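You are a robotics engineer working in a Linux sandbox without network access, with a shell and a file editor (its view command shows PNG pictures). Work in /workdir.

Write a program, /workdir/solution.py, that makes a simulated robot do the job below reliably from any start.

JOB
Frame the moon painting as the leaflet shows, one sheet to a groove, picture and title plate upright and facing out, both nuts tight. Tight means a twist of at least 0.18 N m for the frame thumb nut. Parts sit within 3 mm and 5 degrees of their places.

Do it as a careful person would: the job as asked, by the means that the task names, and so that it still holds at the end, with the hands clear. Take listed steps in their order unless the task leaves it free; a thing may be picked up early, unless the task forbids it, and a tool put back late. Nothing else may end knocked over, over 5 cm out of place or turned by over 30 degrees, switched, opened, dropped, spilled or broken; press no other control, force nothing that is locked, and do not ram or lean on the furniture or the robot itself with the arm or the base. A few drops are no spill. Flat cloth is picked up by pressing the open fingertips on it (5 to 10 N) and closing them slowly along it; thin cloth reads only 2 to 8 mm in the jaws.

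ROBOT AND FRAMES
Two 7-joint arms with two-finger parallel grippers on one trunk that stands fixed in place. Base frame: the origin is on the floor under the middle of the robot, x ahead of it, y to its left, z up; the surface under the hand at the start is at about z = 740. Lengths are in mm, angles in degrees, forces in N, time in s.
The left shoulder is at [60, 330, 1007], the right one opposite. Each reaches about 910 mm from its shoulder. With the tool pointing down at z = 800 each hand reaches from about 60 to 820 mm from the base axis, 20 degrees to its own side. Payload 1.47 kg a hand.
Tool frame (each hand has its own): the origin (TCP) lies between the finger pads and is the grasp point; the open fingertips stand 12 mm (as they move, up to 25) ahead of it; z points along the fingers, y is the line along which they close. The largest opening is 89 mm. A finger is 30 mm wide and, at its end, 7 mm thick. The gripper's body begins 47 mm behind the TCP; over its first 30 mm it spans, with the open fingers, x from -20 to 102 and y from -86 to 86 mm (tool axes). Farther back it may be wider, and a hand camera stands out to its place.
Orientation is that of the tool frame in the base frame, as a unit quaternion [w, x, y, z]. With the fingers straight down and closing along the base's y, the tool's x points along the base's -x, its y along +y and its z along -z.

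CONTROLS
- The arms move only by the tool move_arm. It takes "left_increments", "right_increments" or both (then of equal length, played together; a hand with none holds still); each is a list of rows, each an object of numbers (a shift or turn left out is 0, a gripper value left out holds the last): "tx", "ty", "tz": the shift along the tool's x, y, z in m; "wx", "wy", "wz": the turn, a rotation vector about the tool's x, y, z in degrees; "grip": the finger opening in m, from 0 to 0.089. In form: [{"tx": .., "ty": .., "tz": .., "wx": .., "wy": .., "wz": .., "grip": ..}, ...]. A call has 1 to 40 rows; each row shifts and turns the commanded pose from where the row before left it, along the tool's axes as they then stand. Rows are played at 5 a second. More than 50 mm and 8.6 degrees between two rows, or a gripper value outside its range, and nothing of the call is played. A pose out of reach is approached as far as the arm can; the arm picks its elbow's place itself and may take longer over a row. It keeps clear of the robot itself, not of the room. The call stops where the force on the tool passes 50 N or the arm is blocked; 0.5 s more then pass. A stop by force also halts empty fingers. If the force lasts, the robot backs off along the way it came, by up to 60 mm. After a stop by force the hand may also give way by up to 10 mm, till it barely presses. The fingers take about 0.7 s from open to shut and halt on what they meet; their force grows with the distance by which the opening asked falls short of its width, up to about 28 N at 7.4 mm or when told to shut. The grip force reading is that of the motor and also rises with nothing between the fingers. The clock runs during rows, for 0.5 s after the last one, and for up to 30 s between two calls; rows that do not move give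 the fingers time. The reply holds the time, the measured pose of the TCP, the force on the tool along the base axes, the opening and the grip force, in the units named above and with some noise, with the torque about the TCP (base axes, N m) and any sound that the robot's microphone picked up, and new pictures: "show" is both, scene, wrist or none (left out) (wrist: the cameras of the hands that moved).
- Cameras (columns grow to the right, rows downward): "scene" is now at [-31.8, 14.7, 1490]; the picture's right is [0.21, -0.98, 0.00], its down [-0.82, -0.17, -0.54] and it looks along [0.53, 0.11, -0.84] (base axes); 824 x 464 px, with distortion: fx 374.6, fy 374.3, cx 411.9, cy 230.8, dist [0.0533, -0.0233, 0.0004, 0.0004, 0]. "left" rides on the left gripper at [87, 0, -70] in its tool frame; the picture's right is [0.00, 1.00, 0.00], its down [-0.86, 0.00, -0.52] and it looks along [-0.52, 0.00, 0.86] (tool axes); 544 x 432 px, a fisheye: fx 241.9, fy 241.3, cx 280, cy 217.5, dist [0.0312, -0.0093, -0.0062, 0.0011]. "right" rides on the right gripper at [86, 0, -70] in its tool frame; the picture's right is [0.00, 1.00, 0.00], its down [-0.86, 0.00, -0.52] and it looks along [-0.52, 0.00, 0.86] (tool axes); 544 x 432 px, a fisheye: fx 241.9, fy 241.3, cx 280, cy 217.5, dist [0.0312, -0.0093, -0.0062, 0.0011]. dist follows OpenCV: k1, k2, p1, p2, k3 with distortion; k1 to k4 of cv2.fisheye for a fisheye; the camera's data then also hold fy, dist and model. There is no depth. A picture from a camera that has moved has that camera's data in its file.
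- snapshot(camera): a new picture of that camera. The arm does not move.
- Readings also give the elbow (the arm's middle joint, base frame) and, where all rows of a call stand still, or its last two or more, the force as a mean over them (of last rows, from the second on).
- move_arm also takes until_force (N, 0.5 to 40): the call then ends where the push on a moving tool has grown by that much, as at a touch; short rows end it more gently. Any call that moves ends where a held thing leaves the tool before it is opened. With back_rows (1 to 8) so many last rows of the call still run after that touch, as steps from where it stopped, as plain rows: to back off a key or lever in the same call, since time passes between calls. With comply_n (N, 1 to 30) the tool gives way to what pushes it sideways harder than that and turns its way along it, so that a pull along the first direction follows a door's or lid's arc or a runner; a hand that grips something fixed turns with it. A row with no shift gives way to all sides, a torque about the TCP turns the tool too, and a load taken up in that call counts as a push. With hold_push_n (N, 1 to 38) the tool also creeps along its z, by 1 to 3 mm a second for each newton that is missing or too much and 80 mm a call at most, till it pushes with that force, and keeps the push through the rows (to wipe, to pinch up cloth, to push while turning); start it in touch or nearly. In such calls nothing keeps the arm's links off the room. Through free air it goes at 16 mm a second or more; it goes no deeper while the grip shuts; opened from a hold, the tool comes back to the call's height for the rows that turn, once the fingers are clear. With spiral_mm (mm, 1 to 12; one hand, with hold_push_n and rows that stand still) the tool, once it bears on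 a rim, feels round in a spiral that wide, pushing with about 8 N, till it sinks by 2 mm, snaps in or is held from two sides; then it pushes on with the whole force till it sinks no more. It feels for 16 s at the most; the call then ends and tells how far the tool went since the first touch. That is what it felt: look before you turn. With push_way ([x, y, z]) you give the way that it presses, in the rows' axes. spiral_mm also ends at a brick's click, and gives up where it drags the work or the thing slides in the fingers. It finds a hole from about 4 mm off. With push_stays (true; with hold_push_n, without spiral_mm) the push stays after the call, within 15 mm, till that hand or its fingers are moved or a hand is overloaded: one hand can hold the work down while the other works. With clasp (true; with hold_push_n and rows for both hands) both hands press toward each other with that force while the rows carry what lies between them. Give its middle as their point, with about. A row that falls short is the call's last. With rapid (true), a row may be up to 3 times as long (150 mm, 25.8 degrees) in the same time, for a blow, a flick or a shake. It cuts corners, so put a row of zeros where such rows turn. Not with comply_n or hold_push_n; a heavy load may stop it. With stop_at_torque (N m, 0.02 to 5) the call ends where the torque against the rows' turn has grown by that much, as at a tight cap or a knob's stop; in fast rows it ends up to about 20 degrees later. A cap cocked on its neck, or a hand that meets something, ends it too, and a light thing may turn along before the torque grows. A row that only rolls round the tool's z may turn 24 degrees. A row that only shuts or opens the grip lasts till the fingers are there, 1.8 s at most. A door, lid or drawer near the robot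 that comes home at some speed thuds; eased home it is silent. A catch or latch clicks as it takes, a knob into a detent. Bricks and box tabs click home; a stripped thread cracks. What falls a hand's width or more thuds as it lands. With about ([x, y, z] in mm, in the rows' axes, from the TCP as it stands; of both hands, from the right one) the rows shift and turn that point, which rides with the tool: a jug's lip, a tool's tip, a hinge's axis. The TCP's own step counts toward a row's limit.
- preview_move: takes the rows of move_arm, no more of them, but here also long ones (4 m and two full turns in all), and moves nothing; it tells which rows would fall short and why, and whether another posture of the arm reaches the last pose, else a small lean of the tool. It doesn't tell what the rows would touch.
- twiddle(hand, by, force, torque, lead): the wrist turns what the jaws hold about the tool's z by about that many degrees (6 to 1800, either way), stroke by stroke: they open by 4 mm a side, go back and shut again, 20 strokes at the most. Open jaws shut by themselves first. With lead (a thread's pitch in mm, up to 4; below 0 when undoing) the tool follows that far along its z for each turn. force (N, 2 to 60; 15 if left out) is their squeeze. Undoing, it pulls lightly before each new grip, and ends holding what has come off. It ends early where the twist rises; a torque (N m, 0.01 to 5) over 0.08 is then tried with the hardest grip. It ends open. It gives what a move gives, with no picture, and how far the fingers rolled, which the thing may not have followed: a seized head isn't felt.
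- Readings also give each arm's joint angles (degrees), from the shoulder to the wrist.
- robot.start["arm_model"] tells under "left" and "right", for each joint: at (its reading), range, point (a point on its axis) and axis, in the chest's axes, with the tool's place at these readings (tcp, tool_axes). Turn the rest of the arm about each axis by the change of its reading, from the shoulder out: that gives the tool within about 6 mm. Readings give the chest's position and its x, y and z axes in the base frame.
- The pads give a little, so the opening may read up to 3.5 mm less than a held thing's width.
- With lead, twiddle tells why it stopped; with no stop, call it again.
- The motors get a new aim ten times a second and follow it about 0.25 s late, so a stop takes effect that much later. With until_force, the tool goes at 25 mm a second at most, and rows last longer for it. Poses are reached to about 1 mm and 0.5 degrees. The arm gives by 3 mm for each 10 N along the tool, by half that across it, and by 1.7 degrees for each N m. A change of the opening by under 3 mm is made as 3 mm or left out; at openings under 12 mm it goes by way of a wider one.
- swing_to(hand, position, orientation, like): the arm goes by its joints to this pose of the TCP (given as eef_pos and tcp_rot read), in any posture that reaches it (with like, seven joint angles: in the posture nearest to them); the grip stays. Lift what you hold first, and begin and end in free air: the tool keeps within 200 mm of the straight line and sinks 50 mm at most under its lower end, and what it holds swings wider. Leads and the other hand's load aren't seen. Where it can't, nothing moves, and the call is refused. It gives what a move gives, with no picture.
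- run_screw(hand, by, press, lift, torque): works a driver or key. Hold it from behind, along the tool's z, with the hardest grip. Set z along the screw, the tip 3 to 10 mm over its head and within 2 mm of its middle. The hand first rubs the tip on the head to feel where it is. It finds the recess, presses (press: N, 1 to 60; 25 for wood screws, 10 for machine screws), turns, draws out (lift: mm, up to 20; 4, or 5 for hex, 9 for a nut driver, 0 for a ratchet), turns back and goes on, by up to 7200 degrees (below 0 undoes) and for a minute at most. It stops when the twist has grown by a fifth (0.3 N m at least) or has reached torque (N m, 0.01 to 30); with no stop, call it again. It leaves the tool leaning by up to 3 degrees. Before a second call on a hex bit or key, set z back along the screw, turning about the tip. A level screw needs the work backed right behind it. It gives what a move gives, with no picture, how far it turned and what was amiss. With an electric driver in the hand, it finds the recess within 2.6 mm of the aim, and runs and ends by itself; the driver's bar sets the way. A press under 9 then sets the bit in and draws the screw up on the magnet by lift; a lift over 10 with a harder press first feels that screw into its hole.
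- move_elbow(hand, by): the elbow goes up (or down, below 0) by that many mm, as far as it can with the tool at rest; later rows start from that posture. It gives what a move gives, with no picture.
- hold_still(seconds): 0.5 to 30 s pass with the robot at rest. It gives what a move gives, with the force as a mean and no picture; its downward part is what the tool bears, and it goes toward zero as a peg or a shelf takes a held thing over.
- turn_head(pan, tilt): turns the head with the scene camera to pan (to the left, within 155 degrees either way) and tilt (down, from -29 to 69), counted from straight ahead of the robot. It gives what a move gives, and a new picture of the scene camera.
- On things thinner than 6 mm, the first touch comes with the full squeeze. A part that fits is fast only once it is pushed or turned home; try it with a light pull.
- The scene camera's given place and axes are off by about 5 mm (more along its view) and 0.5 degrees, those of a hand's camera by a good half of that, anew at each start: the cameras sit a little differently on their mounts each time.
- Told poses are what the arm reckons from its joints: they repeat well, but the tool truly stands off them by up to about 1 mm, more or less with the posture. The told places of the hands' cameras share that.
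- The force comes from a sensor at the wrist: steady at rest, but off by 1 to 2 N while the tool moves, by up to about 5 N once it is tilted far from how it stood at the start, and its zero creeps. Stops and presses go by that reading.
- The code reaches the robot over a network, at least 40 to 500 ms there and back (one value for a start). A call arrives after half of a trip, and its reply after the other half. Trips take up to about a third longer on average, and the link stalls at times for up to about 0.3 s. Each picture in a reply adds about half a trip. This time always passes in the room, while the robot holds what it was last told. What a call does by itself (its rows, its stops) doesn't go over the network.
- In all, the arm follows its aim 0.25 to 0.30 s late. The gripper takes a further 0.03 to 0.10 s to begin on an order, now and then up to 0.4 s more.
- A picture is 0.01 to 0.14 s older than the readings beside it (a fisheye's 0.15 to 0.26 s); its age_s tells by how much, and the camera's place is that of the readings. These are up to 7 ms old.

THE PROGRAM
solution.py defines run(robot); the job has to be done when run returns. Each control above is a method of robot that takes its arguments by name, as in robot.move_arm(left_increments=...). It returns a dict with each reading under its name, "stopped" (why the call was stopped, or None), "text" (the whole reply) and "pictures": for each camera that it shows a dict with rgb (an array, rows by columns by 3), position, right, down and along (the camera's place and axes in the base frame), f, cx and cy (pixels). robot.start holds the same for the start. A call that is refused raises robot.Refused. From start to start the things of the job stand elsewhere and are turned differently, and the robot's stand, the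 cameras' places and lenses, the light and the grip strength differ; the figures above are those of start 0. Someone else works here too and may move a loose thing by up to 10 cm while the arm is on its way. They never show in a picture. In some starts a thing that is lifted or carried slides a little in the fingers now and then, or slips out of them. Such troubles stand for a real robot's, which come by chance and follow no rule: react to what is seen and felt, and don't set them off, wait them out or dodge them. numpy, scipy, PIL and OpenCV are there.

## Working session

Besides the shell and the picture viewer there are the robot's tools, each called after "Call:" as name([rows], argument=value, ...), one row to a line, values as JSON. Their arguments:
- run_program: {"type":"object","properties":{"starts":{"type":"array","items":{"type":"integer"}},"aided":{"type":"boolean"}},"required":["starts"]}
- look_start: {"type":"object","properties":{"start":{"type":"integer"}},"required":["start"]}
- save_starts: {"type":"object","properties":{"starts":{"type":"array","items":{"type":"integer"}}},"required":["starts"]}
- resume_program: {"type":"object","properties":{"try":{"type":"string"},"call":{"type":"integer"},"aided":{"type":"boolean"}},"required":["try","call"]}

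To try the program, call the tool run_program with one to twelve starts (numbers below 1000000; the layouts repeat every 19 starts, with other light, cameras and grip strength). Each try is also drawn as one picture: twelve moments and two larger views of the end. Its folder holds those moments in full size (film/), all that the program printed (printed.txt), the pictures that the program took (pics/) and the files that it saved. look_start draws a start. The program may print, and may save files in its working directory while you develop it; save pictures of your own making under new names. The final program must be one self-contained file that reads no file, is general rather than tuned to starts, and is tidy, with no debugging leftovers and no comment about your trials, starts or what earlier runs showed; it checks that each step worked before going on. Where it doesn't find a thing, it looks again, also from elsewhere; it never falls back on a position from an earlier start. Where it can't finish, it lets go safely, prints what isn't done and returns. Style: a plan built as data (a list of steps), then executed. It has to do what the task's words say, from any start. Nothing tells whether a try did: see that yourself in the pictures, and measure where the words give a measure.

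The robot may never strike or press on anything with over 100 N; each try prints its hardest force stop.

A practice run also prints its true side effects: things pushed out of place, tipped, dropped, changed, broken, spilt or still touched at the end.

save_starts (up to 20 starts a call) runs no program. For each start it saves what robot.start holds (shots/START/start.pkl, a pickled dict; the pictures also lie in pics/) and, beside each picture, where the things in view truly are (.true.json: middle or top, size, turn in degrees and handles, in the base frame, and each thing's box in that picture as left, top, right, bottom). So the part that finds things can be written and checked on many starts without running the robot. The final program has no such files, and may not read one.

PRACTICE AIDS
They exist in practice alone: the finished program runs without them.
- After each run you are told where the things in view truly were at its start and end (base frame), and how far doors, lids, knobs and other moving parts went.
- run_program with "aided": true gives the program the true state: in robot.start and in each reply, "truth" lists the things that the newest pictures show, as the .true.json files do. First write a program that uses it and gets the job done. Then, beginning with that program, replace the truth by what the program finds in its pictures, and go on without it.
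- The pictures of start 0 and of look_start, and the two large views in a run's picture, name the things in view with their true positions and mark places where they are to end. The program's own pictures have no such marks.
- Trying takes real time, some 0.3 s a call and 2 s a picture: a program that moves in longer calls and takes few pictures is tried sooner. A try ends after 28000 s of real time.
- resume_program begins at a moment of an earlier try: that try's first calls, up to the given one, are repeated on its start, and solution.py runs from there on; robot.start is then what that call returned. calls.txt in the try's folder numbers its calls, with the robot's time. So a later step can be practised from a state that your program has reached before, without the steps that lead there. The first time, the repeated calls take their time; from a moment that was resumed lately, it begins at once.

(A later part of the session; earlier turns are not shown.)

View /workdir/runs/002_start1/pics/000_scene.png

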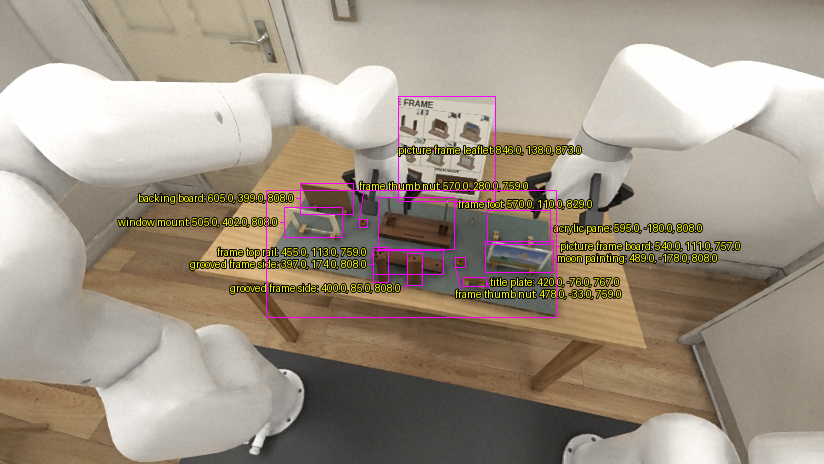

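```bash
cd /workdir; cat > lay.py <<'E'
import json,pickle,numpy as np,sys
for s in range(19):
    th={}
    for c in ['scene','left','right']:
        for t in json.load(open(f'shots/{s}/pics/000_{c}.true.json'))['things']:
            th[(t['name'],tuple(t['centre']))]=t
    th=list(th.values())
    b=[t for t in th if t['name']=='picture frame board'][0]
    d=pickle.load(open(f'shots/{s}/start.pkl','rb'))
    print('---',s,'board',b['centre'],b['yaw'],b['size'],b['foot_top_z'],'L',d['left_eef_pos'],'R',d['right_eef_pos'],d['head pan, tilt'],d['chest position'])
    a=np.radians(b['yaw']+90);R=np.array([[np.cos(a),np.sin(a)],[-np.sin(a),np.cos(a)]])
    for t in th:
        if t is b: continue
        p=R@(np.array(t['centre'][:2])-b['centre'][:2])
        print('   %-22s %7.1f %7.1f z %6.1f yaw %5.0f tilt %3.0f'%(t['name'],p[0],p[1],t['centre'][2],(t['yaw']-b['yaw']+180)%360-180,t['tilt']),t['size'],t['foot_top_z'],{k:v for k,v in t.items() if k not in('name','centre','size','yaw','tilt','foot_top_z','box')} or '')
E
python3 lay.py
```

```text
--- 0 board [392.0, 88.0, 757.0] -89.0 [800.0, 320.0, 34.0] [740.0, 774.0] L [442.5, 136.8, 1007.5] R [377.9, -267.3, 1086.6] [11.8, 57.1] [0.1, 0.1, 1007.0]
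   frame foot                30.0     0.5 z  829.0 yaw     0 tilt   0 [220.0, 90.0, 154.0] [752.0, 905.0] 
   grooved frame side       202.3   -39.5 z  791.0 yaw   179 tilt  49 [25.0, 36.0, 112.0] [740.0, 841.0] 
   grooved frame side       201.9  -178.6 z  789.0 yaw    90 tilt  45 [25.0, 36.0, 112.0] [740.0, 837.0] 
   backing board             58.1   290.0 z  808.0 yaw     0 tilt   3 [148.0, 2.0, 105.0] [756.0, 861.0] 
   moon painting            -44.1  -289.3 z  808.0 yaw     0 tilt   3 [148.0, 2.0, 105.0] [756.0, 861.0] 
   window mount             -41.9   290.8 z  808.0 yaw     0 tilt   3 [148.0, 2.0, 105.0] [756.0, 861.0] 
   acrylic pane              60.9  -290.1 z  808.0 yaw     0 tilt   3 [148.0, 2.0, 105.0] [756.0, 861.0] 
   frame top rail          -109.1    -7.1 z  759.0 yaw  -179 tilt   0 [196.0, 40.0, 14.0] [752.0, 766.0] 
   title plate             -116.3  -189.0 z  767.0 yaw     0 tilt   0 [60.0, 2.0, 22.0] [756.0, 778.0] 
   frame thumb nut          -71.7   133.3 z  759.0 yaw  -166 tilt   0 [26.0, 26.0, 14.0] [752.0, 766.0] 
   frame thumb nut           91.7  -190.6 z  759.0 yaw   108 tilt   0 [26.0, 26.0, 14.0] [752.0, 766.0] 
   picture frame leaflet    318.5    28.4 z  873.0 yaw    -4 tilt   0 [420.0, 193.0, 265.0] [740.0, 1005.0] 
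--- 1 board [540.0, 111.0, 757.0] -92.0 [800.0, 320.0, 34.0] [740.0, 774.0] L [434.8, 158.8, 1007.0] R [419.3, -196.2, 1064.2] [10.3, 50.9] [-0.1, -0.1, 1007.1]
   frame foot                30.0     0.0 z  829.0 yaw     0 tilt   0 [220.0, 90.0, 154.0] [752.0, 905.0] 
   grooved frame side      -145.1    58.0 z  808.0 yaw  -156 tilt   0 [25.0, 36.0, 112.0] [752.0, 864.0] 
   grooved frame side      -139.0   -30.9 z  808.0 yaw    97 tilt   0 [25.0, 36.0, 112.0] [752.0, 864.0] 
   backing board             54.9   290.1 z  808.0 yaw     0 tilt   3 [148.0, 2.0, 105.0] [756.0, 861.0] 
   moon painting            -40.9  -290.6 z  808.0 yaw     0 tilt   3 [148.0, 2.0, 105.0] [756.0, 861.0] 
   window mount             -45.1   289.6 z  808.0 yaw     0 tilt   3 [148.0, 2.0, 105.0] [756.0, 861.0] 
   acrylic pane              65.1  -288.9 z  808.0 yaw     0 tilt   3 [148.0, 2.0, 105.0] [756.0, 861.0] 
   frame top rail           -85.0    -1.0 z  759.0 yaw     0 tilt   0 [196.0, 40.0, 14.0] [752.0, 766.0] 
   title plate             -113.4  -191.1 z  767.0 yaw     0 tilt   0 [60.0, 2.0, 22.0] [756.0, 778.0] 
   frame thumb nut           24.1   169.9 z  759.0 yaw  -173 tilt   0 [26.0, 26.0, 14.0] [752.0, 766.0] 
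   frame thumb nut          -56.9  -146.1 z  759.0 yaw   -53 tilt   0 [26.0, 26.0, 14.0] [752.0, 766.0] 
   picture frame leaflet    304.9    37.7 z  873.0 yaw     2 tilt   0 [420.0, 193.0, 265.0] [740.0, 1005.0] 
--- 2 board [434.0, 81.0, 757.0] -91.0 [800.0, 320.0, 34.0] [740.0, 774.0] L [448.9, 112.2, 1054.5] R [477.9, -238.4, 1011.9] [10.6, 55.6] [-0.0, 0.1, 1006.9]
   frame foot                30.0     0.5 z  829.0 yaw     0 tilt   0 [220.0, 90.0, 154.0] [752.0, 905.0] 
   grooved frame side       221.7  -152.2 z  788.0 yaw   -94 tilt  46 [25.0, 36.0, 112.0] [740.0, 836.0] 
   grooved frame side         6.1  -174.9 z  808.0 yaw  -127 tilt   0 [25.0, 36.0, 112.0] [752.0, 864.0] 
   backing board             55.9   291.0 z  808.0 yaw     0 tilt   3 [148.0, 2.0, 105.0] [756.0, 861.0] 
   moon painting            -41.9  -289.8 z  808.0 yaw     0 tilt   3 [148.0, 2.0, 105.0] [756.0, 861.0] 
   window mount             -44.1   290.3 z  808.0 yaw     0 tilt   3 [148.0, 2.0, 105.0] [756.0, 861.0] 
   acrylic pane              63.1  -288.9 z  808.0 yaw     0 tilt   3 [148.0, 2.0, 105.0] [756.0, 861.0] 
   frame top rail           -85.0    -0.5 z  759.0 yaw     0 tilt   0 [196.0, 40.0, 14.0] [752.0, 766.0] 
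   title plate             -114.7  -190.0 z  767.0 yaw     0 tilt   0 [60.0, 2.0, 22.0] [756.0, 778.0] 
   frame thumb nut           12.5   142.2 z  759.0 yaw   -18 tilt   0 [26.0, 26.0, 14.0] [752.0, 766.0] 
   frame thumb nut          141.2   -69.5 z  759.0 yaw   -92 tilt   0 [26.0, 26.0, 14.0] [752.0, 766.0] 
   picture frame leaflet    348.1    -0.9 z  873.0 yaw    -8 tilt   0 [420.0, 193.0, 265.0] [740.0, 1005.0] 
--- 3 board [441.0, 204.0, 757.0] -90.0 [800.0, 320.0, 34.0] [740.0, 774.0] L [402.0, 229.7, 1051.8] R [510.5, -100.0, 1043.5] [20.6, 55.1] [-0.2, -0.1, 1007.0]
   frame foot                30.0     0.0 z  829.0 yaw     0 tilt   0 [220.0, 90.0, 154.0] [752.0, 905.0] 
   grooved frame side       138.0    94.0 z  808.0 yaw   -78 tilt   0 [25.0, 36.0, 112.0] [752.0, 864.0] 
   grooved frame side         0.0  -179.0 z  808.0 yaw   154 tilt   0 [25.0, 36.0, 112.0] [752.0, 864.0] 
   backing board             60.0   290.0 z  808.0 yaw     0 tilt   3 [148.0, 2.0, 105.0] [756.0, 861.0] 
   moon painting            -45.0  -289.0 z  808.0 yaw     0 tilt   3 [148.0, 2.0, 105.0] [756.0, 861.0] 
   window mount             -40.0   291.0 z  808.0 yaw     0 tilt   3 [148.0, 2.0, 105.0] [756.0, 861.0] 
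   acrylic pane              60.0  -290.0 z  808.0 yaw     0 tilt   3 [148.0, 2.0, 105.0] [756.0, 861.0] 
   frame top rail           -85.0     1.0 z  759.0 yaw     0 tilt   0 [196.0, 40.0, 14.0] [752.0, 766.0] 
   title plate             -116.0  -189.0 z  767.0 yaw     0 tilt   0 [60.0, 2.0, 22.0] [756.0, 778.0] 
   frame thumb nut          -57.0   146.0 z  759.0 yaw   -10 tilt   0 [26.0, 26.0, 14.0] [752.0, 766.0] 
   frame thumb nut         -151.0  -107.0 z  759.0 yaw    83 tilt   0 [26.0, 26.0, 14.0] [752.0, 766.0] 
   picture frame leaflet    321.0    53.0 z  873.0 yaw     2 tilt   0 [420.0, 193.0, 265.0] [740.0, 1005.0] 
--- 4 board [435.0, 110.0, 757.0] -90.0 [800.0, 320.0, 34.0] [740.0, 774.0] L [434.3, 160.5, 1019.8] R [483.0, -331.1, 1050.4] [6.7, 58.3] [-0.1, 0.1, 1006.9]
   frame foot                30.0     0.0 z  829.0 yaw     0 tilt   0 [220.0, 90.0, 154.0] [752.0, 905.0] 
   grooved frame side       128.0   213.0 z  808.0 yaw   -96 tilt   0 [25.0, 36.0, 112.0] [752.0, 864.0] 
   grooved frame side        64.0  -175.0 z  808.0 yaw    96 tilt   0 [25.0, 36.0, 112.0] [752.0, 864.0] 
   backing board             57.0   290.0 z  808.0 yaw     0 tilt   3 [148.0, 2.0, 105.0] [756.0, 861.0] 
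   moon painting            -43.0  -290.0 z  808.0 yaw     0 tilt   3 [148.0, 2.0, 105.0] [756.0, 861.0] 
   window mount             -43.0   290.0 z  808.0 yaw     0 tilt   3 [148.0, 2.0, 105.0] [756.0, 861.0] 
   acrylic pane              62.0  -290.0 z  808.0 yaw     0 tilt   3 [148.0, 2.0, 105.0] [756.0, 861.0] 
   frame top rail           -65.0   -34.0 z  759.0 yaw    -4 tilt   0 [196.0, 40.0, 14.0] [752.0, 766.0] 
   title plate             -115.0  -190.0 z  767.0 yaw     0 tilt   0 [60.0, 2.0, 22.0] [756.0, 778.0] 
   frame thumb nut          -21.0   174.0 z  759.0 yaw   -15 tilt   0 [26.0, 26.0, 14.0] [752.0, 766.0] 
   frame thumb nut         -172.0  -140.0 z  749.0 yaw    18 tilt  23 [26.0, 26.0, 14.0] [737.0, 762.0] 
   picture frame leaflet    360.0     3.0 z  873.0 yaw   -16 tilt   0 [420.0, 193.0, 265.0] [740.0, 1005.0] 
--- 5 board [426.0, 88.0, 757.0] -90.0 [800.0, 320.0, 34.0] [740.0, 774.0] L [436.3, 154.7, 1042.1] R [435.2, -156.9, 1019.7] [4.0, 57.7] [0.0, -0.1, 1006.9]
   frame foot                30.0     0.0 z  829.0 yaw     0 tilt   0 [220.0, 90.0, 154.0] [752.0, 905.0] 
   grooved frame side      -127.0   224.0 z  808.0 yaw  -172 tilt   0 [25.0, 36.0, 112.0] [752.0, 864.0] 
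   grooved frame side       150.0    36.0 z  808.0 yaw   175 tilt   0 [25.0, 36.0, 112.0] [752.0, 864.0] 
   backing board             59.0   290.0 z  808.0 yaw     0 tilt   3 [148.0, 2.0, 105.0] [756.0, 861.0] 
   moon painting            -46.0  -289.0 z  808.0 yaw     0 tilt   3 [148.0, 2.0, 105.0] [756.0, 861.0] 
   window mount             -41.0   291.0 z  808.0 yaw     0 tilt   3 [148.0, 2.0, 105.0] [756.0, 861.0] 
   acrylic pane              60.0  -290.0 z  808.0 yaw     0 tilt   3 [148.0, 2.0, 105.0] [756.0, 861.0] 
   frame top rail           -85.0     1.0 z  759.0 yaw     0 tilt   0 [196.0, 40.0, 14.0] [752.0, 766.0] 
   title plate             -117.0  -189.0 z  767.0 yaw     0 tilt   0 [60.0, 2.0, 22.0] [756.0, 778.0] 
   frame thumb nut          -62.0   147.0 z  759.0 yaw    56 tilt   0 [26.0, 26.0, 14.0] [752.0, 766.0] 
   frame thumb nut         -168.0   -12.0 z  753.0 yaw    56 tilt  73 [26.0, 26.0, 14.0] [736.0, 769.0] 
   picture frame leaflet    314.0    30.0 z  873.0 yaw    -1 tilt   0 [420.0, 193.0, 265.0] [740.0, 1005.0] 
--- 6 board [486.0, 164.0, 757.0] -89.0 [800.0, 320.0, 34.0] [740.0, 774.0] L [401.8, 229.7, 1038.2] R [368.0, -134.1, 1100.1] [12.5, 52.6] [-0.0, -0.0, 1006.9]
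   frame foot                30.0     0.5 z  829.0 yaw     0 tilt   0 [220.0, 90.0, 154.0] [752.0, 905.0] 
   grooved frame side       138.5    29.6 z  808.0 yaw  -112 tilt   0 [25.0, 36.0, 112.0] [752.0, 864.0] 
   grooved frame side        64.4  -152.1 z  808.0 yaw    87 tilt   0 [25.0, 36.0, 112.0] [752.0, 864.0] 
   backing board             56.1   290.1 z  808.0 yaw     0 tilt   3 [148.0, 2.0, 105.0] [756.0, 861.0] 
   moon painting            -43.1  -289.3 z  808.0 yaw     0 tilt   3 [148.0, 2.0, 105.0] [756.0, 861.0] 
   window mount             -43.9   290.8 z  808.0 yaw     0 tilt   3 [148.0, 2.0, 105.0] [756.0, 861.0] 
   acrylic pane              62.0  -289.1 z  808.0 yaw     0 tilt   3 [148.0, 2.0, 105.0] [756.0, 861.0] 
   frame top rail           -85.0     0.5 z  759.0 yaw     0 tilt   0 [196.0, 40.0, 14.0] [752.0, 766.0] 
   title plate             -115.3  -190.0 z  767.0 yaw     0 tilt   0 [60.0, 2.0, 22.0] [756.0, 778.0] 
   frame thumb nut          -49.2   162.9 z  759.0 yaw   -44 tilt   0 [26.0, 26.0, 14.0] [752.0, 766.0] 
   frame thumb nut          169.1   -54.0 z  751.0 yaw   175 tilt  53 [26.0, 26.0, 14.0] [735.0, 768.0] 
--- 7 board [485.0, 218.0, 757.0] -91.0 [800.0, 320.0, 34.0] [740.0, 774.0] L [408.4, 217.4, 1081.3] R [380.9, -91.2, 1088.7] [20.7, 52.5] [-0.1, 0.1, 1006.9]
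   frame foot                30.0     0.5 z  829.0 yaw     0 tilt   0 [220.0, 90.0, 154.0] [752.0, 905.0] 
   grooved frame side       206.0  -112.4 z  785.0 yaw  -103 tilt  54 [25.0, 36.0, 112.0] [740.0, 831.0] 
   grooved frame side      -142.8   -14.5 z  808.0 yaw   -58 tilt   0 [25.0, 36.0, 112.0] [752.0, 864.0] 
   backing board             55.9   291.0 z  808.0 yaw     0 tilt   3 [148.0, 2.0, 105.0] [756.0, 861.0] 
   moon painting            -40.9  -289.8 z  808.0 yaw     0 tilt   3 [148.0, 2.0, 105.0] [756.0, 861.0] 
   window mount             -44.1   290.3 z  808.0 yaw     0 tilt   3 [148.0, 2.0, 105.0] [756.0, 861.0] 
   acrylic pane              64.1  -288.9 z  808.0 yaw     0 tilt   3 [148.0, 2.0, 105.0] [756.0, 861.0] 
   frame top rail           -85.0    -0.5 z  759.0 yaw     0 tilt   0 [196.0, 40.0, 14.0] [752.0, 766.0] 
   title plate             -113.7  -190.0 z  767.0 yaw     0 tilt   0 [60.0, 2.0, 22.0] [756.0, 778.0] 
   frame thumb nut          -74.7   151.7 z  759.0 yaw   174 tilt   0 [26.0, 26.0, 14.0] [752.0, 766.0] 
   frame thumb nut           25.5  -201.6 z  759.0 yaw  -170 tilt   0 [26.0, 26.0, 14.0] [752.0, 766.0] 
--- 8 board [382.0, 159.0, 757.0] -90.0 [800.0, 320.0, 34.0] [740.0, 774.0] L [382.2, 261.2, 1105.7] R [445.4, -125.1, 1013.4] [25.3, 49.1] [0.1, -0.1, 1007.1]
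   frame foot                30.0     0.0 z  829.0 yaw     0 tilt   0 [220.0, 90.0, 154.0] [752.0, 905.0] 
   grooved frame side      -142.0   200.0 z  808.0 yaw    37 tilt   0 [25.0, 36.0, 112.0] [752.0, 864.0] 
   grooved frame side       216.0   -68.0 z  762.0 yaw   -26 tilt  84 [25.0, 36.0, 112.0] [740.0, 784.0] 
   backing board             56.0   290.0 z  808.0 yaw     0 tilt   3 [148.0, 2.0, 105.0] [756.0, 861.0] 
   moon painting            -42.0  -290.0 z  808.0 yaw     0 tilt   3 [148.0, 2.0, 105.0] [756.0, 861.0] 
   window mount             -44.0   290.0 z  808.0 yaw     0 tilt   3 [148.0, 2.0, 105.0] [756.0, 861.0] 
   acrylic pane              63.0  -290.0 z  808.0 yaw     0 tilt   3 [148.0, 2.0, 105.0] [756.0, 861.0] 
   frame top rail           -83.0     8.0 z  759.0 yaw   -19 tilt   0 [196.0, 40.0, 14.0] [752.0, 766.0] 
   title plate             -115.0  -191.0 z  767.0 yaw     0 tilt   0 [60.0, 2.0, 22.0] [756.0, 778.0] 
   frame thumb nut          -40.0   156.0 z  759.0 yaw   -22 tilt   0 [26.0, 26.0, 14.0] [752.0, 766.0] 
   frame thumb nut          147.0    97.0 z  759.0 yaw  -127 tilt   0 [26.0, 26.0, 14.0] [752.0, 766.0] 
   picture frame leaflet    352.0    12.0 z  873.0 yaw    10 tilt   0 [420.0, 193.0, 265.0] [740.0, 1005.0] 
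--- 9 board [490.0, 137.0, 757.0] -93.0 [800.0, 320.0, 34.0] [740.0, 774.0] L [420.3, 194.0, 1029.9] R [575.8, -295.0, 1006.5] [10.1, 54.7] [0.1, -0.0, 1007.0]
   frame foot                30.1    -0.4 z  829.0 yaw     0 tilt   0 [220.0, 90.0, 154.0] [752.0, 905.0] 
   grooved frame side      -105.2   210.8 z  808.0 yaw   126 tilt   0 [25.0, 36.0, 112.0] [752.0, 864.0] 
   grooved frame side       130.3  -116.3 z  808.0 yaw    54 tilt   0 [25.0, 36.0, 112.0] [752.0, 864.0] 
   backing board             54.9   290.3 z  808.0 yaw     0 tilt   3 [148.0, 2.0, 105.0] [756.0, 861.0] 
   moon painting            -40.9  -290.5 z  808.0 yaw     0 tilt   3 [148.0, 2.0, 105.0] [756.0, 861.0] 
   window mount             -45.2   289.0 z  808.0 yaw     0 tilt   3 [148.0, 2.0, 105.0] [756.0, 861.0] 
   acrylic pane              65.3  -290.0 z  808.0 yaw     0 tilt   3 [148.0, 2.0, 105.0] [756.0, 861.0] 
   frame top rail           -85.0    -1.5 z  759.0 yaw     0 tilt   0 [196.0, 40.0, 14.0] [752.0, 766.0] 
   title plate             -113.1  -191.2 z  767.0 yaw     0 tilt   0 [60.0, 2.0, 22.0] [756.0, 778.0] 
   frame thumb nut          -26.9   150.8 z  759.0 yaw  -179 tilt   0 [26.0, 26.0, 14.0] [752.0, 766.0] 
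   frame thumb nut         -156.5  -167.4 z  759.0 yaw  -139 tilt   0 [26.0, 26.0, 14.0] [752.0, 766.0] 
--- 10 board [483.0, 131.0, 757.0] -91.0 [800.0, 320.0, 34.0] [740.0, 774.0] L [356.0, 163.3, 1091.6] R [422.7, -188.6, 1006.5] [13.0, 53.5] [-0.3, -0.0, 1007.0]
   frame foot                30.0    -0.5 z  829.0 yaw     0 tilt   0 [220.0, 90.0, 154.0] [752.0, 905.0] 
   grooved frame side       119.1   112.1 z  808.0 yaw   122 tilt   0 [25.0, 36.0, 112.0] [752.0, 864.0] 
   grooved frame side      -105.1  -109.9 z  808.0 yaw  -141 tilt   0 [25.0, 36.0, 112.0] [752.0, 864.0] 
   backing board             56.9   290.0 z  808.0 yaw     0 tilt   3 [148.0, 2.0, 105.0] [756.0, 861.0] 
   moon painting            -42.9  -289.8 z  808.0 yaw     0 tilt   3 [148.0, 2.0, 105.0] [756.0, 861.0] 
   window mount             -43.1   290.3 z  808.0 yaw     0 tilt   3 [148.0, 2.0, 105.0] [756.0, 861.0] 
   acrylic pane              63.1  -289.9 z  808.0 yaw     0 tilt   3 [148.0, 2.0, 105.0] [756.0, 861.0] 
   frame top rail           -91.6    35.4 z  759.0 yaw   158 tilt   0 [196.0, 40.0, 14.0] [752.0, 766.0] 
   title plate             -114.7  -190.0 z  767.0 yaw     0 tilt   0 [60.0, 2.0, 22.0] [756.0, 778.0] 
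   frame thumb nut           24.6   139.5 z  759.0 yaw    74 tilt   0 [26.0, 26.0, 14.0] [752.0, 766.0] 
   frame thumb nut           25.7  -155.6 z  759.0 yaw   -15 tilt   0 [26.0, 26.0, 14.0] [752.0, 766.0] 
--- 11 board [496.0, 263.0, 757.0] -89.0 [800.0, 320.0, 34.0] [740.0, 774.0] L [398.6, 355.7, 1059.0] R [455.1, -84.0, 1049.0] [19.0, 52.2] [0.2, 0.0, 1007.0]
   frame foot                30.0     0.5 z  829.0 yaw     0 tilt   0 [220.0, 90.0, 154.0] [752.0, 905.0] 
   grooved frame side        51.2  -158.9 z  808.0 yaw   -45 tilt   0 [25.0, 36.0, 112.0] [752.0, 864.0] 
   grooved frame side      -150.5   -29.4 z  808.0 yaw   -13 tilt   0 [25.0, 36.0, 112.0] [752.0, 864.0] 
   backing board             58.1   290.0 z  808.0 yaw     0 tilt   3 [148.0, 2.0, 105.0] [756.0, 861.0] 
   moon painting            -44.1  -289.3 z  808.0 yaw     0 tilt   3 [148.0, 2.0, 105.0] [756.0, 861.0] 
   window mount             -41.9   290.8 z  808.0 yaw     0 tilt   3 [148.0, 2.0, 105.0] [756.0, 861.0] 
   acrylic pane              60.9  -290.1 z  808.0 yaw     0 tilt   3 [148.0, 2.0, 105.0] [756.0, 861.0] 
   frame top rail           -85.0     0.5 z  759.0 yaw     0 tilt   0 [196.0, 40.0, 14.0] [752.0, 766.0] 
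   title plate             -116.3  -189.0 z  767.0 yaw     0 tilt   0 [60.0, 2.0, 22.0] [756.0, 778.0] 
   frame thumb nut          -76.1   164.4 z  759.0 yaw  -109 tilt   0 [26.0, 26.0, 14.0] [752.0, 766.0] 
   frame thumb nut          130.6   -83.3 z  759.0 yaw   130 tilt   0 [26.0, 26.0, 14.0] [752.0, 766.0] 
--- 12 board [380.0, 254.0, 757.0] -91.0 [800.0, 320.0, 34.0] [740.0, 774.0] L [413.6, 337.3, 1022.9] R [458.2, -65.2, 1017.4] [26.6, 56.7] [0.0, -0.0, 1007.0]
   frame foot                30.0    -0.5 z  829.0 yaw     0 tilt   0 [220.0, 90.0, 154.0] [752.0, 905.0] 
   grooved frame side      -144.2   123.5 z  808.0 yaw     0 tilt   0 [25.0, 36.0, 112.0] [752.0, 864.0] 
   grooved frame side       146.3    43.6 z  808.0 yaw   -16 tilt   0 [25.0, 36.0, 112.0] [752.0, 864.0] 
   backing board             57.9   290.1 z  808.0 yaw     0 tilt   3 [148.0, 2.0, 105.0] [756.0, 861.0] 
   moon painting            -42.9  -289.8 z  808.0 yaw     0 tilt   3 [148.0, 2.0, 105.0] [756.0, 861.0] 
   window mount             -42.1   290.3 z  808.0 yaw     0 tilt   3 [148.0, 2.0, 105.0] [756.0, 861.0] 
   acrylic pane              62.1  -290.0 z  808.0 yaw     0 tilt   3 [148.0, 2.0, 105.0] [756.0, 861.0] 
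   frame top rail           -85.0    -0.5 z  759.0 yaw     0 tilt   0 [196.0, 40.0, 14.0] [752.0, 766.0] 
   title plate             -114.7  -190.0 z  767.0 yaw     0 tilt   0 [60.0, 2.0, 22.0] [756.0, 778.0] 
   frame thumb nut            5.9   179.1 z  759.0 yaw   103 tilt   0 [26.0, 26.0, 14.0] [752.0, 766.0] 
   frame thumb nut          137.6   -33.6 z  759.0 yaw  -142 tilt   0 [26.0, 26.0, 14.0] [752.0, 766.0] 
   picture frame leaflet    328.8   -99.3 z  873.0 yaw    13 tilt   0 [420.0, 193.0, 265.0] [740.0, 1005.0] 
--- 13 board [393.0, 168.0, 757.0] -91.0 [800.0, 320.0, 34.0] [740.0, 774.0] L [406.4, 220.9, 1061.6] R [445.5, -125.5, 1027.1] [17.5, 56.9] [0.1, -0.0, 1007.0]
   frame foot                30.0    -0.5 z  829.0 yaw     0 tilt   0 [220.0, 90.0, 154.0] [752.0, 905.0] 
   grooved frame side       144.4    34.5 z  808.0 yaw   -20 tilt   0 [25.0, 36.0, 112.0] [752.0, 864.0] 
   grooved frame side       108.9   -48.1 z  808.0 yaw    56 tilt   0 [25.0, 36.0, 112.0] [752.0, 864.0] 
   backing board             57.9   290.1 z  808.0 yaw     0 tilt   3 [148.0, 2.0, 105.0] [756.0, 861.0] 
   moon painting            -44.9  -289.8 z  808.0 yaw     0 tilt   3 [148.0, 2.0, 105.0] [756.0, 861.0] 
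   window mount             -42.1   290.3 z  808.0 yaw     0 tilt   3 [148.0, 2.0, 105.0] [756.0, 861.0] 
   acrylic pane              61.1  -290.0 z  808.0 yaw     0 tilt   3 [148.0, 2.0, 105.0] [756.0, 861.0] 
   frame top rail           -85.0     0.5 z  759.0 yaw     0 tilt   0 [196.0, 40.0, 14.0] [752.0, 766.0] 
   title plate             -115.7  -189.0 z  767.0 yaw     0 tilt   0 [60.0, 2.0, 22.0] [756.0, 778.0] 
   frame thumb nut          -19.9   165.7 z  759.0 yaw     0 tilt   0 [26.0, 26.0, 14.0] [752.0, 766.0] 
   frame thumb nut         -149.0    58.4 z  759.0 yaw  -128 tilt   0 [26.0, 26.0, 14.0] [752.0, 766.0] 
   picture frame leaflet    318.1    55.6 z  873.0 yaw    -2 tilt   0 [420.0, 193.0, 265.0] [740.0, 1005.0] 
--- 14 board [385.0, 104.0, 757.0] -90.0 [800.0, 320.0, 34.0] [740.0, 774.0] L [439.5, 144.7, 1014.2] R [425.8, -244.7, 1024.5] [7.1, 58.1] [-0.1, 0.2, 1007.0]
   frame foot                30.0     0.0 z  829.0 yaw     0 tilt   0 [220.0, 90.0, 154.0] [752.0, 905.0] 
   grooved frame side       113.0   281.0 z  808.0 yaw   -30 tilt   0 [25.0, 36.0, 112.0] [752.0, 864.0] 
   grooved frame side         8.0  -168.0 z  808.0 yaw   -23 tilt   0 [25.0, 36.0, 112.0] [752.0, 864.0] 
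   backing board             58.0   290.0 z  808.0 yaw     0 tilt   3 [148.0, 2.0, 105.0] [756.0, 861.0] 
   moon painting            -43.0  -290.0 z  808.0 yaw     0 tilt   3 [148.0, 2.0, 105.0] [756.0, 861.0] 
   window mount             -42.0   290.0 z  808.0 yaw     0 tilt   3 [148.0, 2.0, 105.0] [756.0, 861.0] 
   acrylic pane              62.0  -290.0 z  808.0 yaw     0 tilt   3 [148.0, 2.0, 105.0] [756.0, 861.0] 
   frame top rail           -91.0   -40.0 z  759.0 yaw    -7 tilt   0 [196.0, 40.0, 14.0] [752.0, 766.0] 
   title plate             -115.0  -190.0 z  767.0 yaw     0 tilt   0 [60.0, 2.0, 22.0] [756.0, 778.0] 
   frame thumb nut          -69.0    91.0 z  759.0 yaw  -136 tilt   0 [26.0, 26.0, 14.0] [752.0, 766.0] 
   frame thumb nut          146.0    -9.0 z  759.0 yaw   -28 tilt   0 [26.0, 26.0, 14.0] [752.0, 766.0] 
   picture frame leaflet    314.0    11.0 z  873.0 yaw    -6 tilt   0 [420.0, 193.0, 265.0] [740.0, 1005.0] 
--- 15 board [440.0, 100.0, 757.0] -88.0 [800.0, 320.0, 34.0] [740.0, 774.0] L [362.4, 148.5, 1088.1] R [397.0, -237.5, 1045.7] [8.8, 57.1] [0.0, 0.2, 1007.1]
   frame foot                30.0    -0.0 z  829.0 yaw     0 tilt   0 [220.0, 90.0, 154.0] [752.0, 905.0] 
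   grooved frame side       -94.6   300.5 z  808.0 yaw   -76 tilt   0 [25.0, 36.0, 112.0] [752.0, 864.0] 
   grooved frame side      -150.1   -84.8 z  808.0 yaw  -172 tilt   0 [25.0, 36.0, 112.0] [752.0, 864.0] 
   backing board             57.2   290.2 z  808.0 yaw     0 tilt   3 [148.0, 2.0, 105.0] [756.0, 861.0] 
   moon painting            -43.2  -290.7 z  808.0 yaw     0 tilt   3 [148.0, 2.0, 105.0] [756.0, 861.0] 
   window mount             -42.9   289.7 z  808.0 yaw     0 tilt   3 [148.0, 2.0, 105.0] [756.0, 861.0] 
   acrylic pane              62.9  -290.4 z  808.0 yaw     0 tilt   3 [148.0, 2.0, 105.0] [756.0, 861.0] 
   frame top rail           -88.9    33.1 z  759.0 yaw   179 tilt   0 [196.0, 40.0, 14.0] [752.0, 766.0] 
   title plate             -114.7  -190.1 z  767.0 yaw     0 tilt   0 [60.0, 2.0, 22.0] [756.0, 778.0] 
   frame thumb nut           18.5   156.5 z  759.0 yaw    97 tilt   0 [26.0, 26.0, 14.0] [752.0, 766.0] 
   frame thumb nut          -33.0  -141.9 z  759.0 yaw   151 tilt   0 [26.0, 26.0, 14.0] [752.0, 766.0] 
--- 16 board [485.0, 110.0, 757.0] -90.0 [800.0, 320.0, 34.0] [740.0, 774.0] L [431.2, 167.6, 1039.2] R [433.0, -163.9, 1048.1] [12.2, 53.2] [-0.0, -0.1, 1007.1]
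   frame foot                30.0     0.0 z  829.0 yaw     0 tilt   0 [220.0, 90.0, 154.0] [752.0, 905.0] 
   grooved frame side       235.0  -182.0 z  758.0 yaw    -7 tilt  90 [25.0, 36.0, 112.0] [740.0, 776.0] 
   grooved frame side       149.0    97.0 z  808.0 yaw   -10 tilt   0 [25.0, 36.0, 112.0] [752.0, 864.0] 
   backing board             57.0   290.0 z  808.0 yaw     0 tilt   3 [148.0, 2.0, 105.0] [756.0, 861.0] 
   moon painting            -43.0  -290.0 z  808.0 yaw     0 tilt   3 [148.0, 2.0, 105.0] [756.0, 861.0] 
   window mount             -43.0   290.0 z  808.0 yaw     0 tilt   3 [148.0, 2.0, 105.0] [756.0, 861.0] 
   acrylic pane              62.0  -290.0 z  808.0 yaw     0 tilt   3 [148.0, 2.0, 105.0] [756.0, 861.0] 
   frame top rail           -93.0   -47.0 z  759.0 yaw    22 tilt   0 [196.0, 40.0, 14.0] [752.0, 766.0] 
   title plate             -115.0  -190.0 z  767.0 yaw     0 tilt   0 [60.0, 2.0, 22.0] [756.0, 778.0] 
   frame thumb nut         -109.0   166.0 z  759.0 yaw   170 tilt   0 [26.0, 26.0, 14.0] [752.0, 766.0] 
   frame thumb nut         -172.0   105.0 z  750.0 yaw   106 tilt  26 [26.0, 26.0, 14.0] [736.0, 763.0] 
   picture frame leaflet    295.0   107.0 z  873.0 yaw     3 tilt   0 [420.0, 193.0, 265.0] [740.0, 1005.0] 
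--- 17 board [440.0, 148.0, 757.0] -90.0 [800.0, 320.0, 34.0] [740.0, 774.0] L [414.6, 205.2, 1066.1] R [443.0, -131.8, 1011.6] [19.1, 54.4] [0.1, 0.1, 1007.0]
   frame foot                30.0     1.0 z  829.0 yaw     0 tilt   0 [220.0, 90.0, 154.0] [752.0, 905.0] 
   grooved frame side       140.0   256.0 z  808.0 yaw    31 tilt   0 [25.0, 36.0, 112.0] [752.0, 864.0] 
   grooved frame side       141.0    12.0 z  808.0 yaw   -53 tilt   0 [25.0, 36.0, 112.0] [752.0, 864.0] 
   backing board             55.0   291.0 z  808.0 yaw     0 tilt   3 [148.0, 2.0, 105.0] [756.0, 861.0] 
   moon painting            -40.0  -290.0 z  808.0 yaw     0 tilt   3 [148.0, 2.0, 105.0] [756.0, 861.0] 
   window mount             -45.0   290.0 z  808.0 yaw     0 tilt   3 [148.0, 2.0, 105.0] [756.0, 861.0] 
   acrylic pane              65.0  -289.0 z  808.0 yaw     0 tilt   3 [148.0, 2.0, 105.0] [756.0, 861.0] 
   frame top rail           -88.0   -14.0 z  759.0 yaw  -166 tilt   0 [196.0, 40.0, 14.0] [752.0, 766.0] 
   title plate             -113.0  -191.0 z  767.0 yaw     0 tilt   0 [60.0, 2.0, 22.0] [756.0, 778.0] 
   frame thumb nut          -69.0   176.0 z  759.0 yaw   113 tilt   0 [26.0, 26.0, 14.0] [752.0, 766.0] 
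   frame thumb nut          -58.0  -174.0 z  759.0 yaw  -126 tilt   0 [26.0, 26.0, 14.0] [752.0, 766.0] 
   picture frame leaflet    338.0     0.0 z  873.0 yaw    11 tilt   0 [420.0, 193.0, 265.0] [740.0, 1005.0] 
--- 18 board [483.0, 141.0, 757.0] -90.0 [800.0, 320.0, 34.0] [740.0, 774.0] L [427.1, 177.9, 1068.2] R [415.9, -201.7, 1045.4] [8.8, 53.4] [0.1, -0.2, 1006.9]
   frame foot                30.0     0.0 z  829.0 yaw     0 tilt   0 [220.0, 90.0, 154.0] [752.0, 905.0] 
   grooved frame side      -151.0   255.0 z  808.0 yaw   121 tilt   0 [25.0, 36.0, 112.0] [752.0, 864.0] 
   grooved frame side       137.0   -47.0 z  808.0 yaw  -137 tilt   0 [25.0, 36.0, 112.0] [752.0, 864.0] 
   backing board             56.0   290.0 z  808.0 yaw     0 tilt   3 [148.0, 2.0, 105.0] [756.0, 861.0] 
   moon painting            -42.0  -290.0 z  808.0 yaw     0 tilt   3 [148.0, 2.0, 105.0] [756.0, 861.0] 
   window mount             -43.0   290.0 z  808.0 yaw     0 tilt   3 [148.0, 2.0, 105.0] [756.0, 861.0] 
   acrylic pane              63.0  -290.0 z  808.0 yaw     0 tilt   3 [148.0, 2.0, 105.0] [756.0, 861.0] 
   frame top rail          -109.0   -31.0 z  759.0 yaw   175 tilt   0 [196.0, 40.0, 14.0] [752.0, 766.0] 
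   title plate             -114.0  -190.0 z  767.0 yaw     0 tilt   0 [60.0, 2.0, 22.0] [756.0, 778.0] 
   frame thumb nut          -92.0   172.0 z  759.0 yaw   117 tilt   0 [26.0, 26.0, 14.0] [752.0, 766.0] 
   frame thumb nut          133.0  -155.0 z  759.0 yaw  -149 tilt   0 [26.0, 26.0, 14.0] [752.0, 766.0] 
```

```bash
cd /workdir; python3 -c "
import cv2,numpy as np
ims=[cv2.imread(f'shots/{s}/pics/000_scene.png') for s in [0,2,3,5,7,8]]
cv2.imwrite('pics/m.png',np.vstack([np.hstack(ims[i:i+2]) for i in (0,2,4)]))
im=cv2.imread('shots/0/pics/000_left.png');cv2.imwrite('pics/a.png',cv2.resize(im,None,fx=2.5,fy=2.5,interpolation=cv2.INTER_CUBIC))
"; python3 -c "import scipy,cv2,numpy,PIL;print(scipy.__version__,cv2.__version__,numpy.__version__)"; python3 -c "import matplotlib" ; python3 -c "import mujoco"; python3 -c "import torch"; python3 -c "import sklearn"; which gcc g++
```

```text
1.16.1 4.12.0 2.3.5Traceback (most recent call last):
  File "<string>", line 1, in <module>
    import matplotlib
ModuleNotFoundError: No module named 'matplotlib'
Traceback (most recent call last):
  File "<string>", line 1, in <module>
    import torch
ModuleNotFoundError: No module named 'torch'
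Traceback (most recent call last):
  File "<string>", line 1, in <module>
    import sklearn
ModuleNotFoundError: No module named 'sklearn'
which: no gcc in (/usr/local/sbin:/usr/local/bin:/usr/sbin:/usr/bin:/sbin:/bin)
which: no g++ in (/usr/local/sbin:/usr/local/bin:/usr/sbin:/usr/bin:/sbin:/bin)
```

View /workdir/pics/m.png

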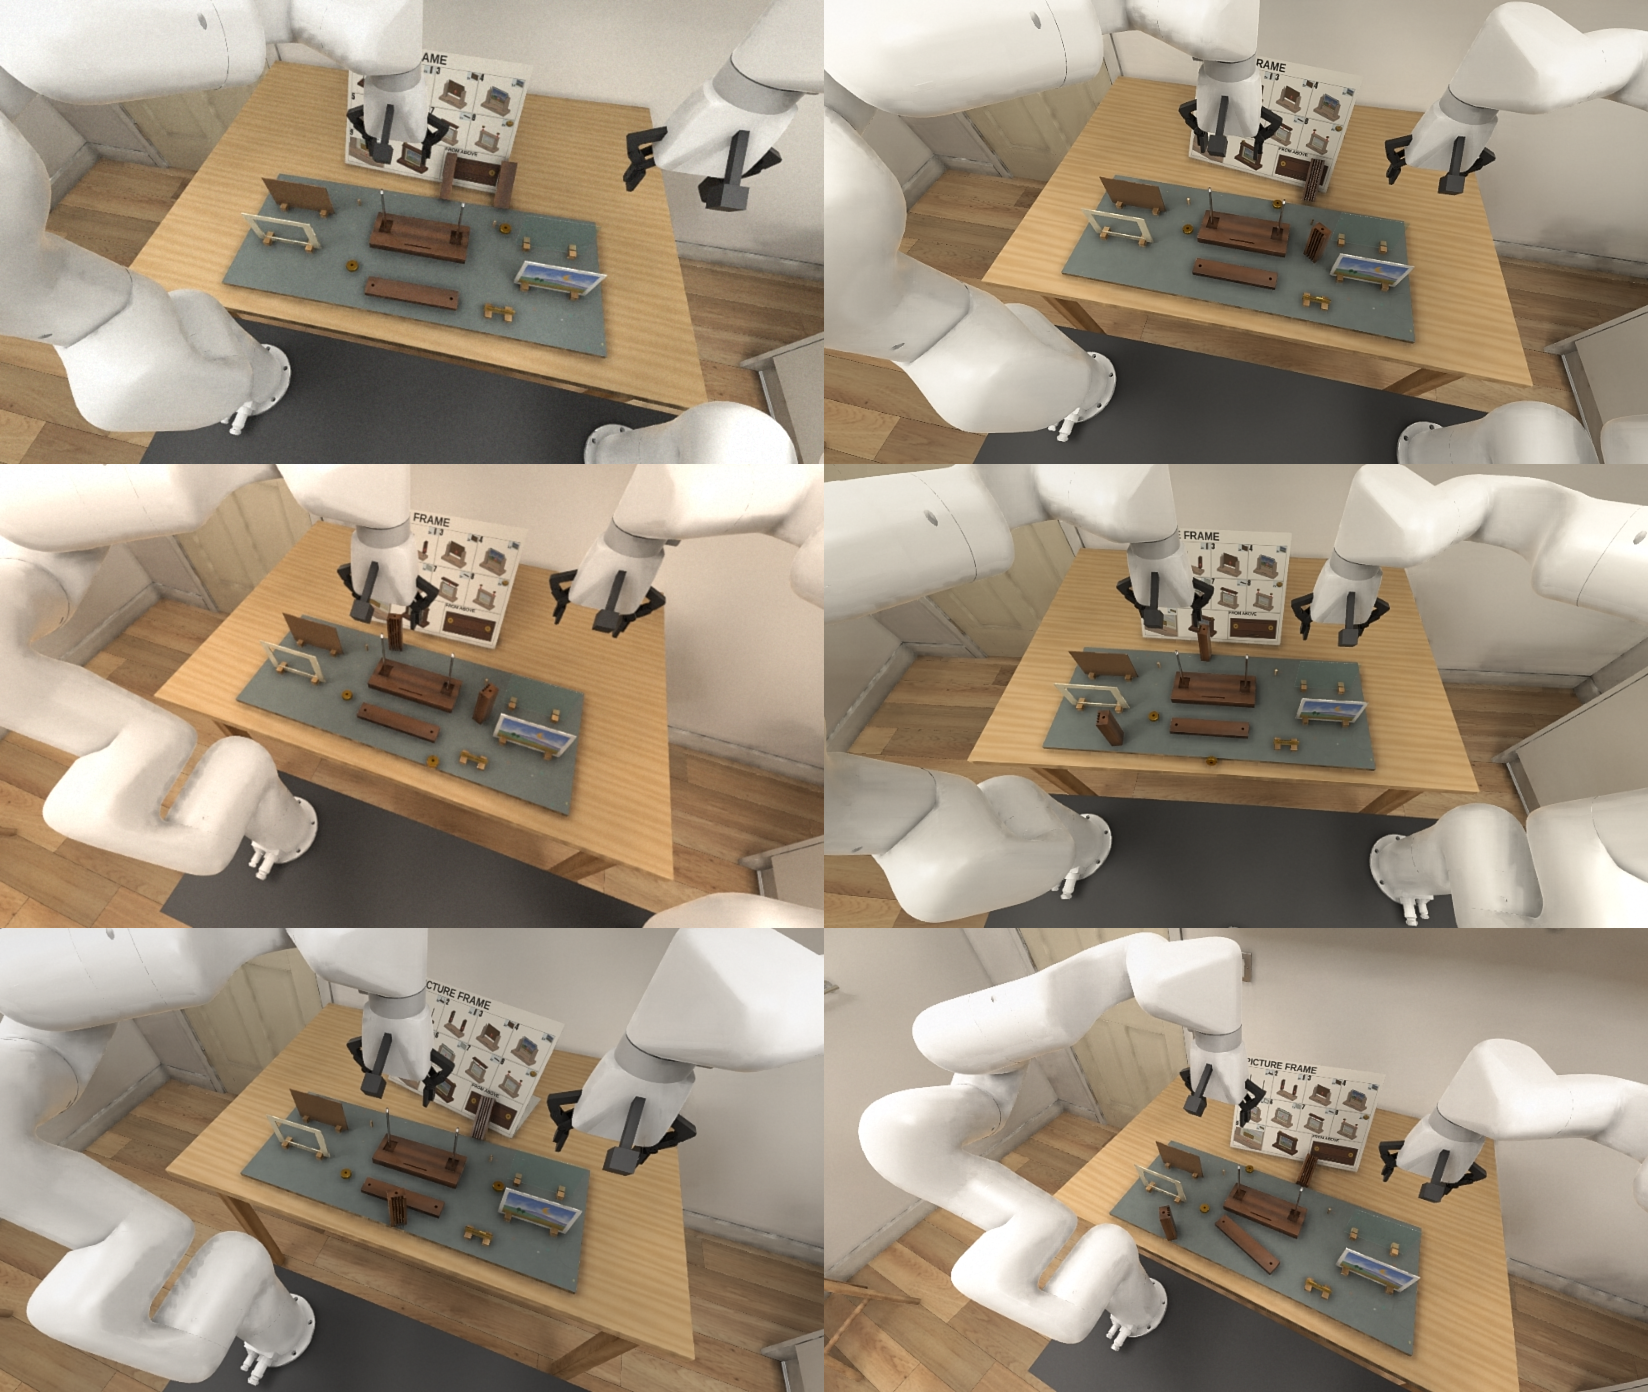

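View /workdir/pics/a.png

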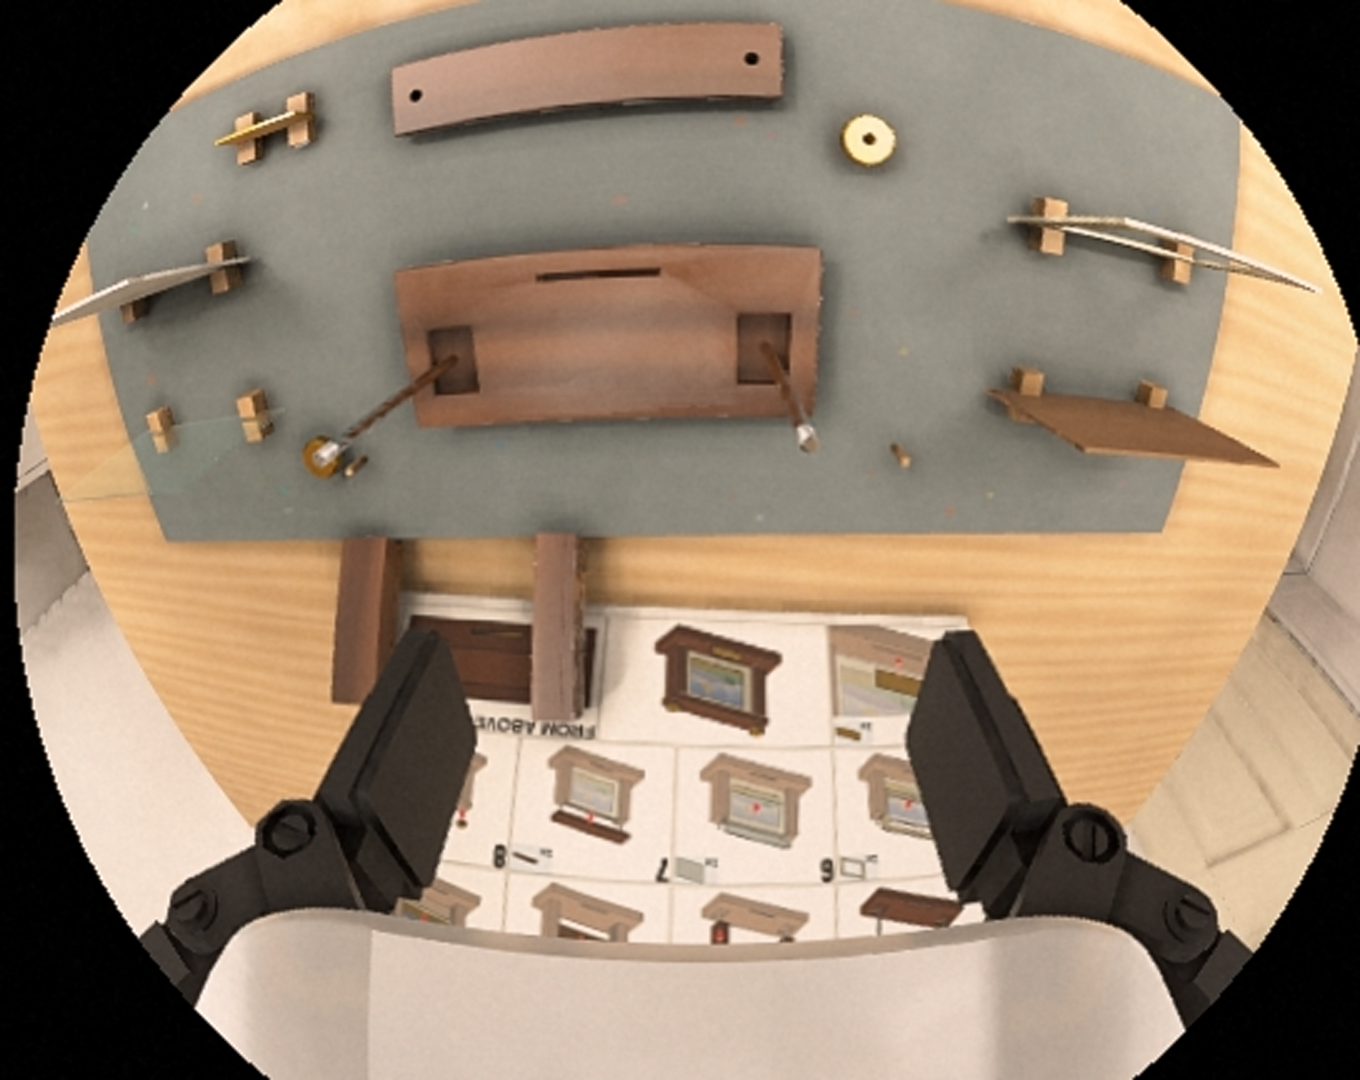

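```bash
mkdir -p /workdir/dev; cd /workdir; cat > dev/lib0.py <<'E'
import numpy as np, pickle, cv2
from scipy.spatial.transform import Rotation as Rot
A=np.array
def qR(q): return Rot.from_quat([q[1],q[2],q[3],q[0]]).as_matrix()
def Rq(R):
    q=Rot.from_matrix(R).as_quat(); return [float(q[3]),float(q[0]),float(q[1]),float(q[2])]
def rot(ax,deg): return Rot.from_rotvec(np.radians(deg)*A(ax,float)/np.linalg.norm(ax)).as_matrix()
DOWN=np.diag([-1.,1,-1])
def down(yaw=0,pitch=0): return rot([0,0,1],yaw)@rot([0,1,0],-pitch)@DOWN
class B:
    def __init__(s,robot):
        s.r=robot; s.last=robot.start; s.n=0; s.log=[]
    def pose(s,h): return A(s.last[h+'_eef_pos'],float),qR(s.last[h+'_tcp_rot'])
    def rows(s,h,p,R,step=45,ang=8):
        p0,R0=s.pose(h)
        rv=Rot.from_matrix(R0.T@R).as_rotvec()
        n=int(max(1,np.ceil(np.linalg.norm(p-p0)/step),np.ceil(np.degrees(np.linalg.norm(rv))/ang)))
        out=[];Rc=R0
        for i in range(n):
            t=Rc.T@(p-p0)/n/1000; w=np.degrees(rv)/n
            out.append(dict(tx=t[0],ty=t[1],tz=t[2],wx=w[0],wy=w[1],wz=w[2])); Rc=Rc@Rot.from_rotvec(rv/n).as_matrix()
        return [{k:float(v) for k,v in r.items()} for r in out]
    def go(s,h,p,R=None,grip=None,step=45,ang=8,**k):
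        p=A(p,float); R=s.pose(h)[1] if R is None else R
        rows=s.rows(h,p,R,step,ang)
        if grip is not None: rows[0]['grip']=grip/1000
        for i in range(0,len(rows),40):
            s.last=s.r.move_arm(**{h+'_increments':rows[i:i+40]},**k)
        pp,RR=s.pose(h)
        print('go',h,p.round(1),'err',(pp-p).round(1),round(np.degrees(Rot.from_matrix(R.T@RR).magnitude()),2),s.last['stopped'],'F',s.last[h+'_contact_force'],'op',s.last[h+'_opening'],'J',s.last[h+'_joint angles'],'t',s.last['t'])
        return s.last
    def grip(s,h,w,n=1):
        s.last=s.r.move_arm(**{h+'_increments':[{'grip':w/1000}]+[{}]*(n-1)})
        print('grip',h,w,s.last[h+'_opening'],s.last[h+'_grip_force'],s.last[h+'_contact_force'],s.last['stopped'])
    def snap(s,c,name=None):
        r=s.r.snapshot(camera=c)
        s.n+=1
        pickle.dump({k:v for k,v in r.items()},open('snap_%03d_%s.pkl'%(s.n,name or c),'wb'))
        return r
def thing(r,name,i=0): return [t for t in r['truth'] if t['name']==name][i]
E
cat > dev/e1.py <<'E'
def run(robot):
    b=B(robot)
    print(robot.start.keys()); print(robot.start['truth'])
    T=robot.start['truth']
    if isinstance(T,dict): print(T.keys())
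    # leaflet
    b.go('right',[400,-330,1050],down())
    b.go('left',[600,140,1030],down(0,20)); r=b.snap('left','leaf1'); print(r.keys(), r['text'])
    b.go('left',[700,140,1030],down(0,20)); b.snap('left','leaf2')
    b.go('left',[720,230,1020],down(0,20)); b.snap('left','leaf3')
    b.go('left',[720,50,1020],down(0,20)); b.snap('left','leaf4')
    b.go('left',[730,50,930],down(0,20)); b.snap('left','leaf5')
    b.go('left',[730,140,930],down(0,20)); b.snap('left','leaf6')
    b.go('left',[730,230,930],down(0,20)); b.snap('left','leaf7')
    b.go('left',[600,110,960],down(0,0)); b.snap('left','foot1')
    b.go('left',[610,110,850],down(0,0)); b.snap('left','foot2')
    b.go('left',[600,110,960],down(0,0))
    b.go('left',[430,174,900],down(0,0)); b.snap('left','side1')
    b.go('left',[430,85,900],down(0,0)); b.snap('left','side2')
    b.go('left',[430,-76,830],down(0,0)); b.snap('left','plate')
    b.go('left',[490,-33,810],down(0,0)); b.snap('left','nut')
    b.go('left',[430,-33,960],down(0,0))
    b.go('left',[430,400,960],down(0,0)); b.snap('left','sheets')
    b.go('right',[420,-180,930],down(0,0)); b.snap('right','sheets')
    b.snap('scene')
E
cat dev/lib0.py dev/e1.py > solution.py
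```

```text
(no output)
```

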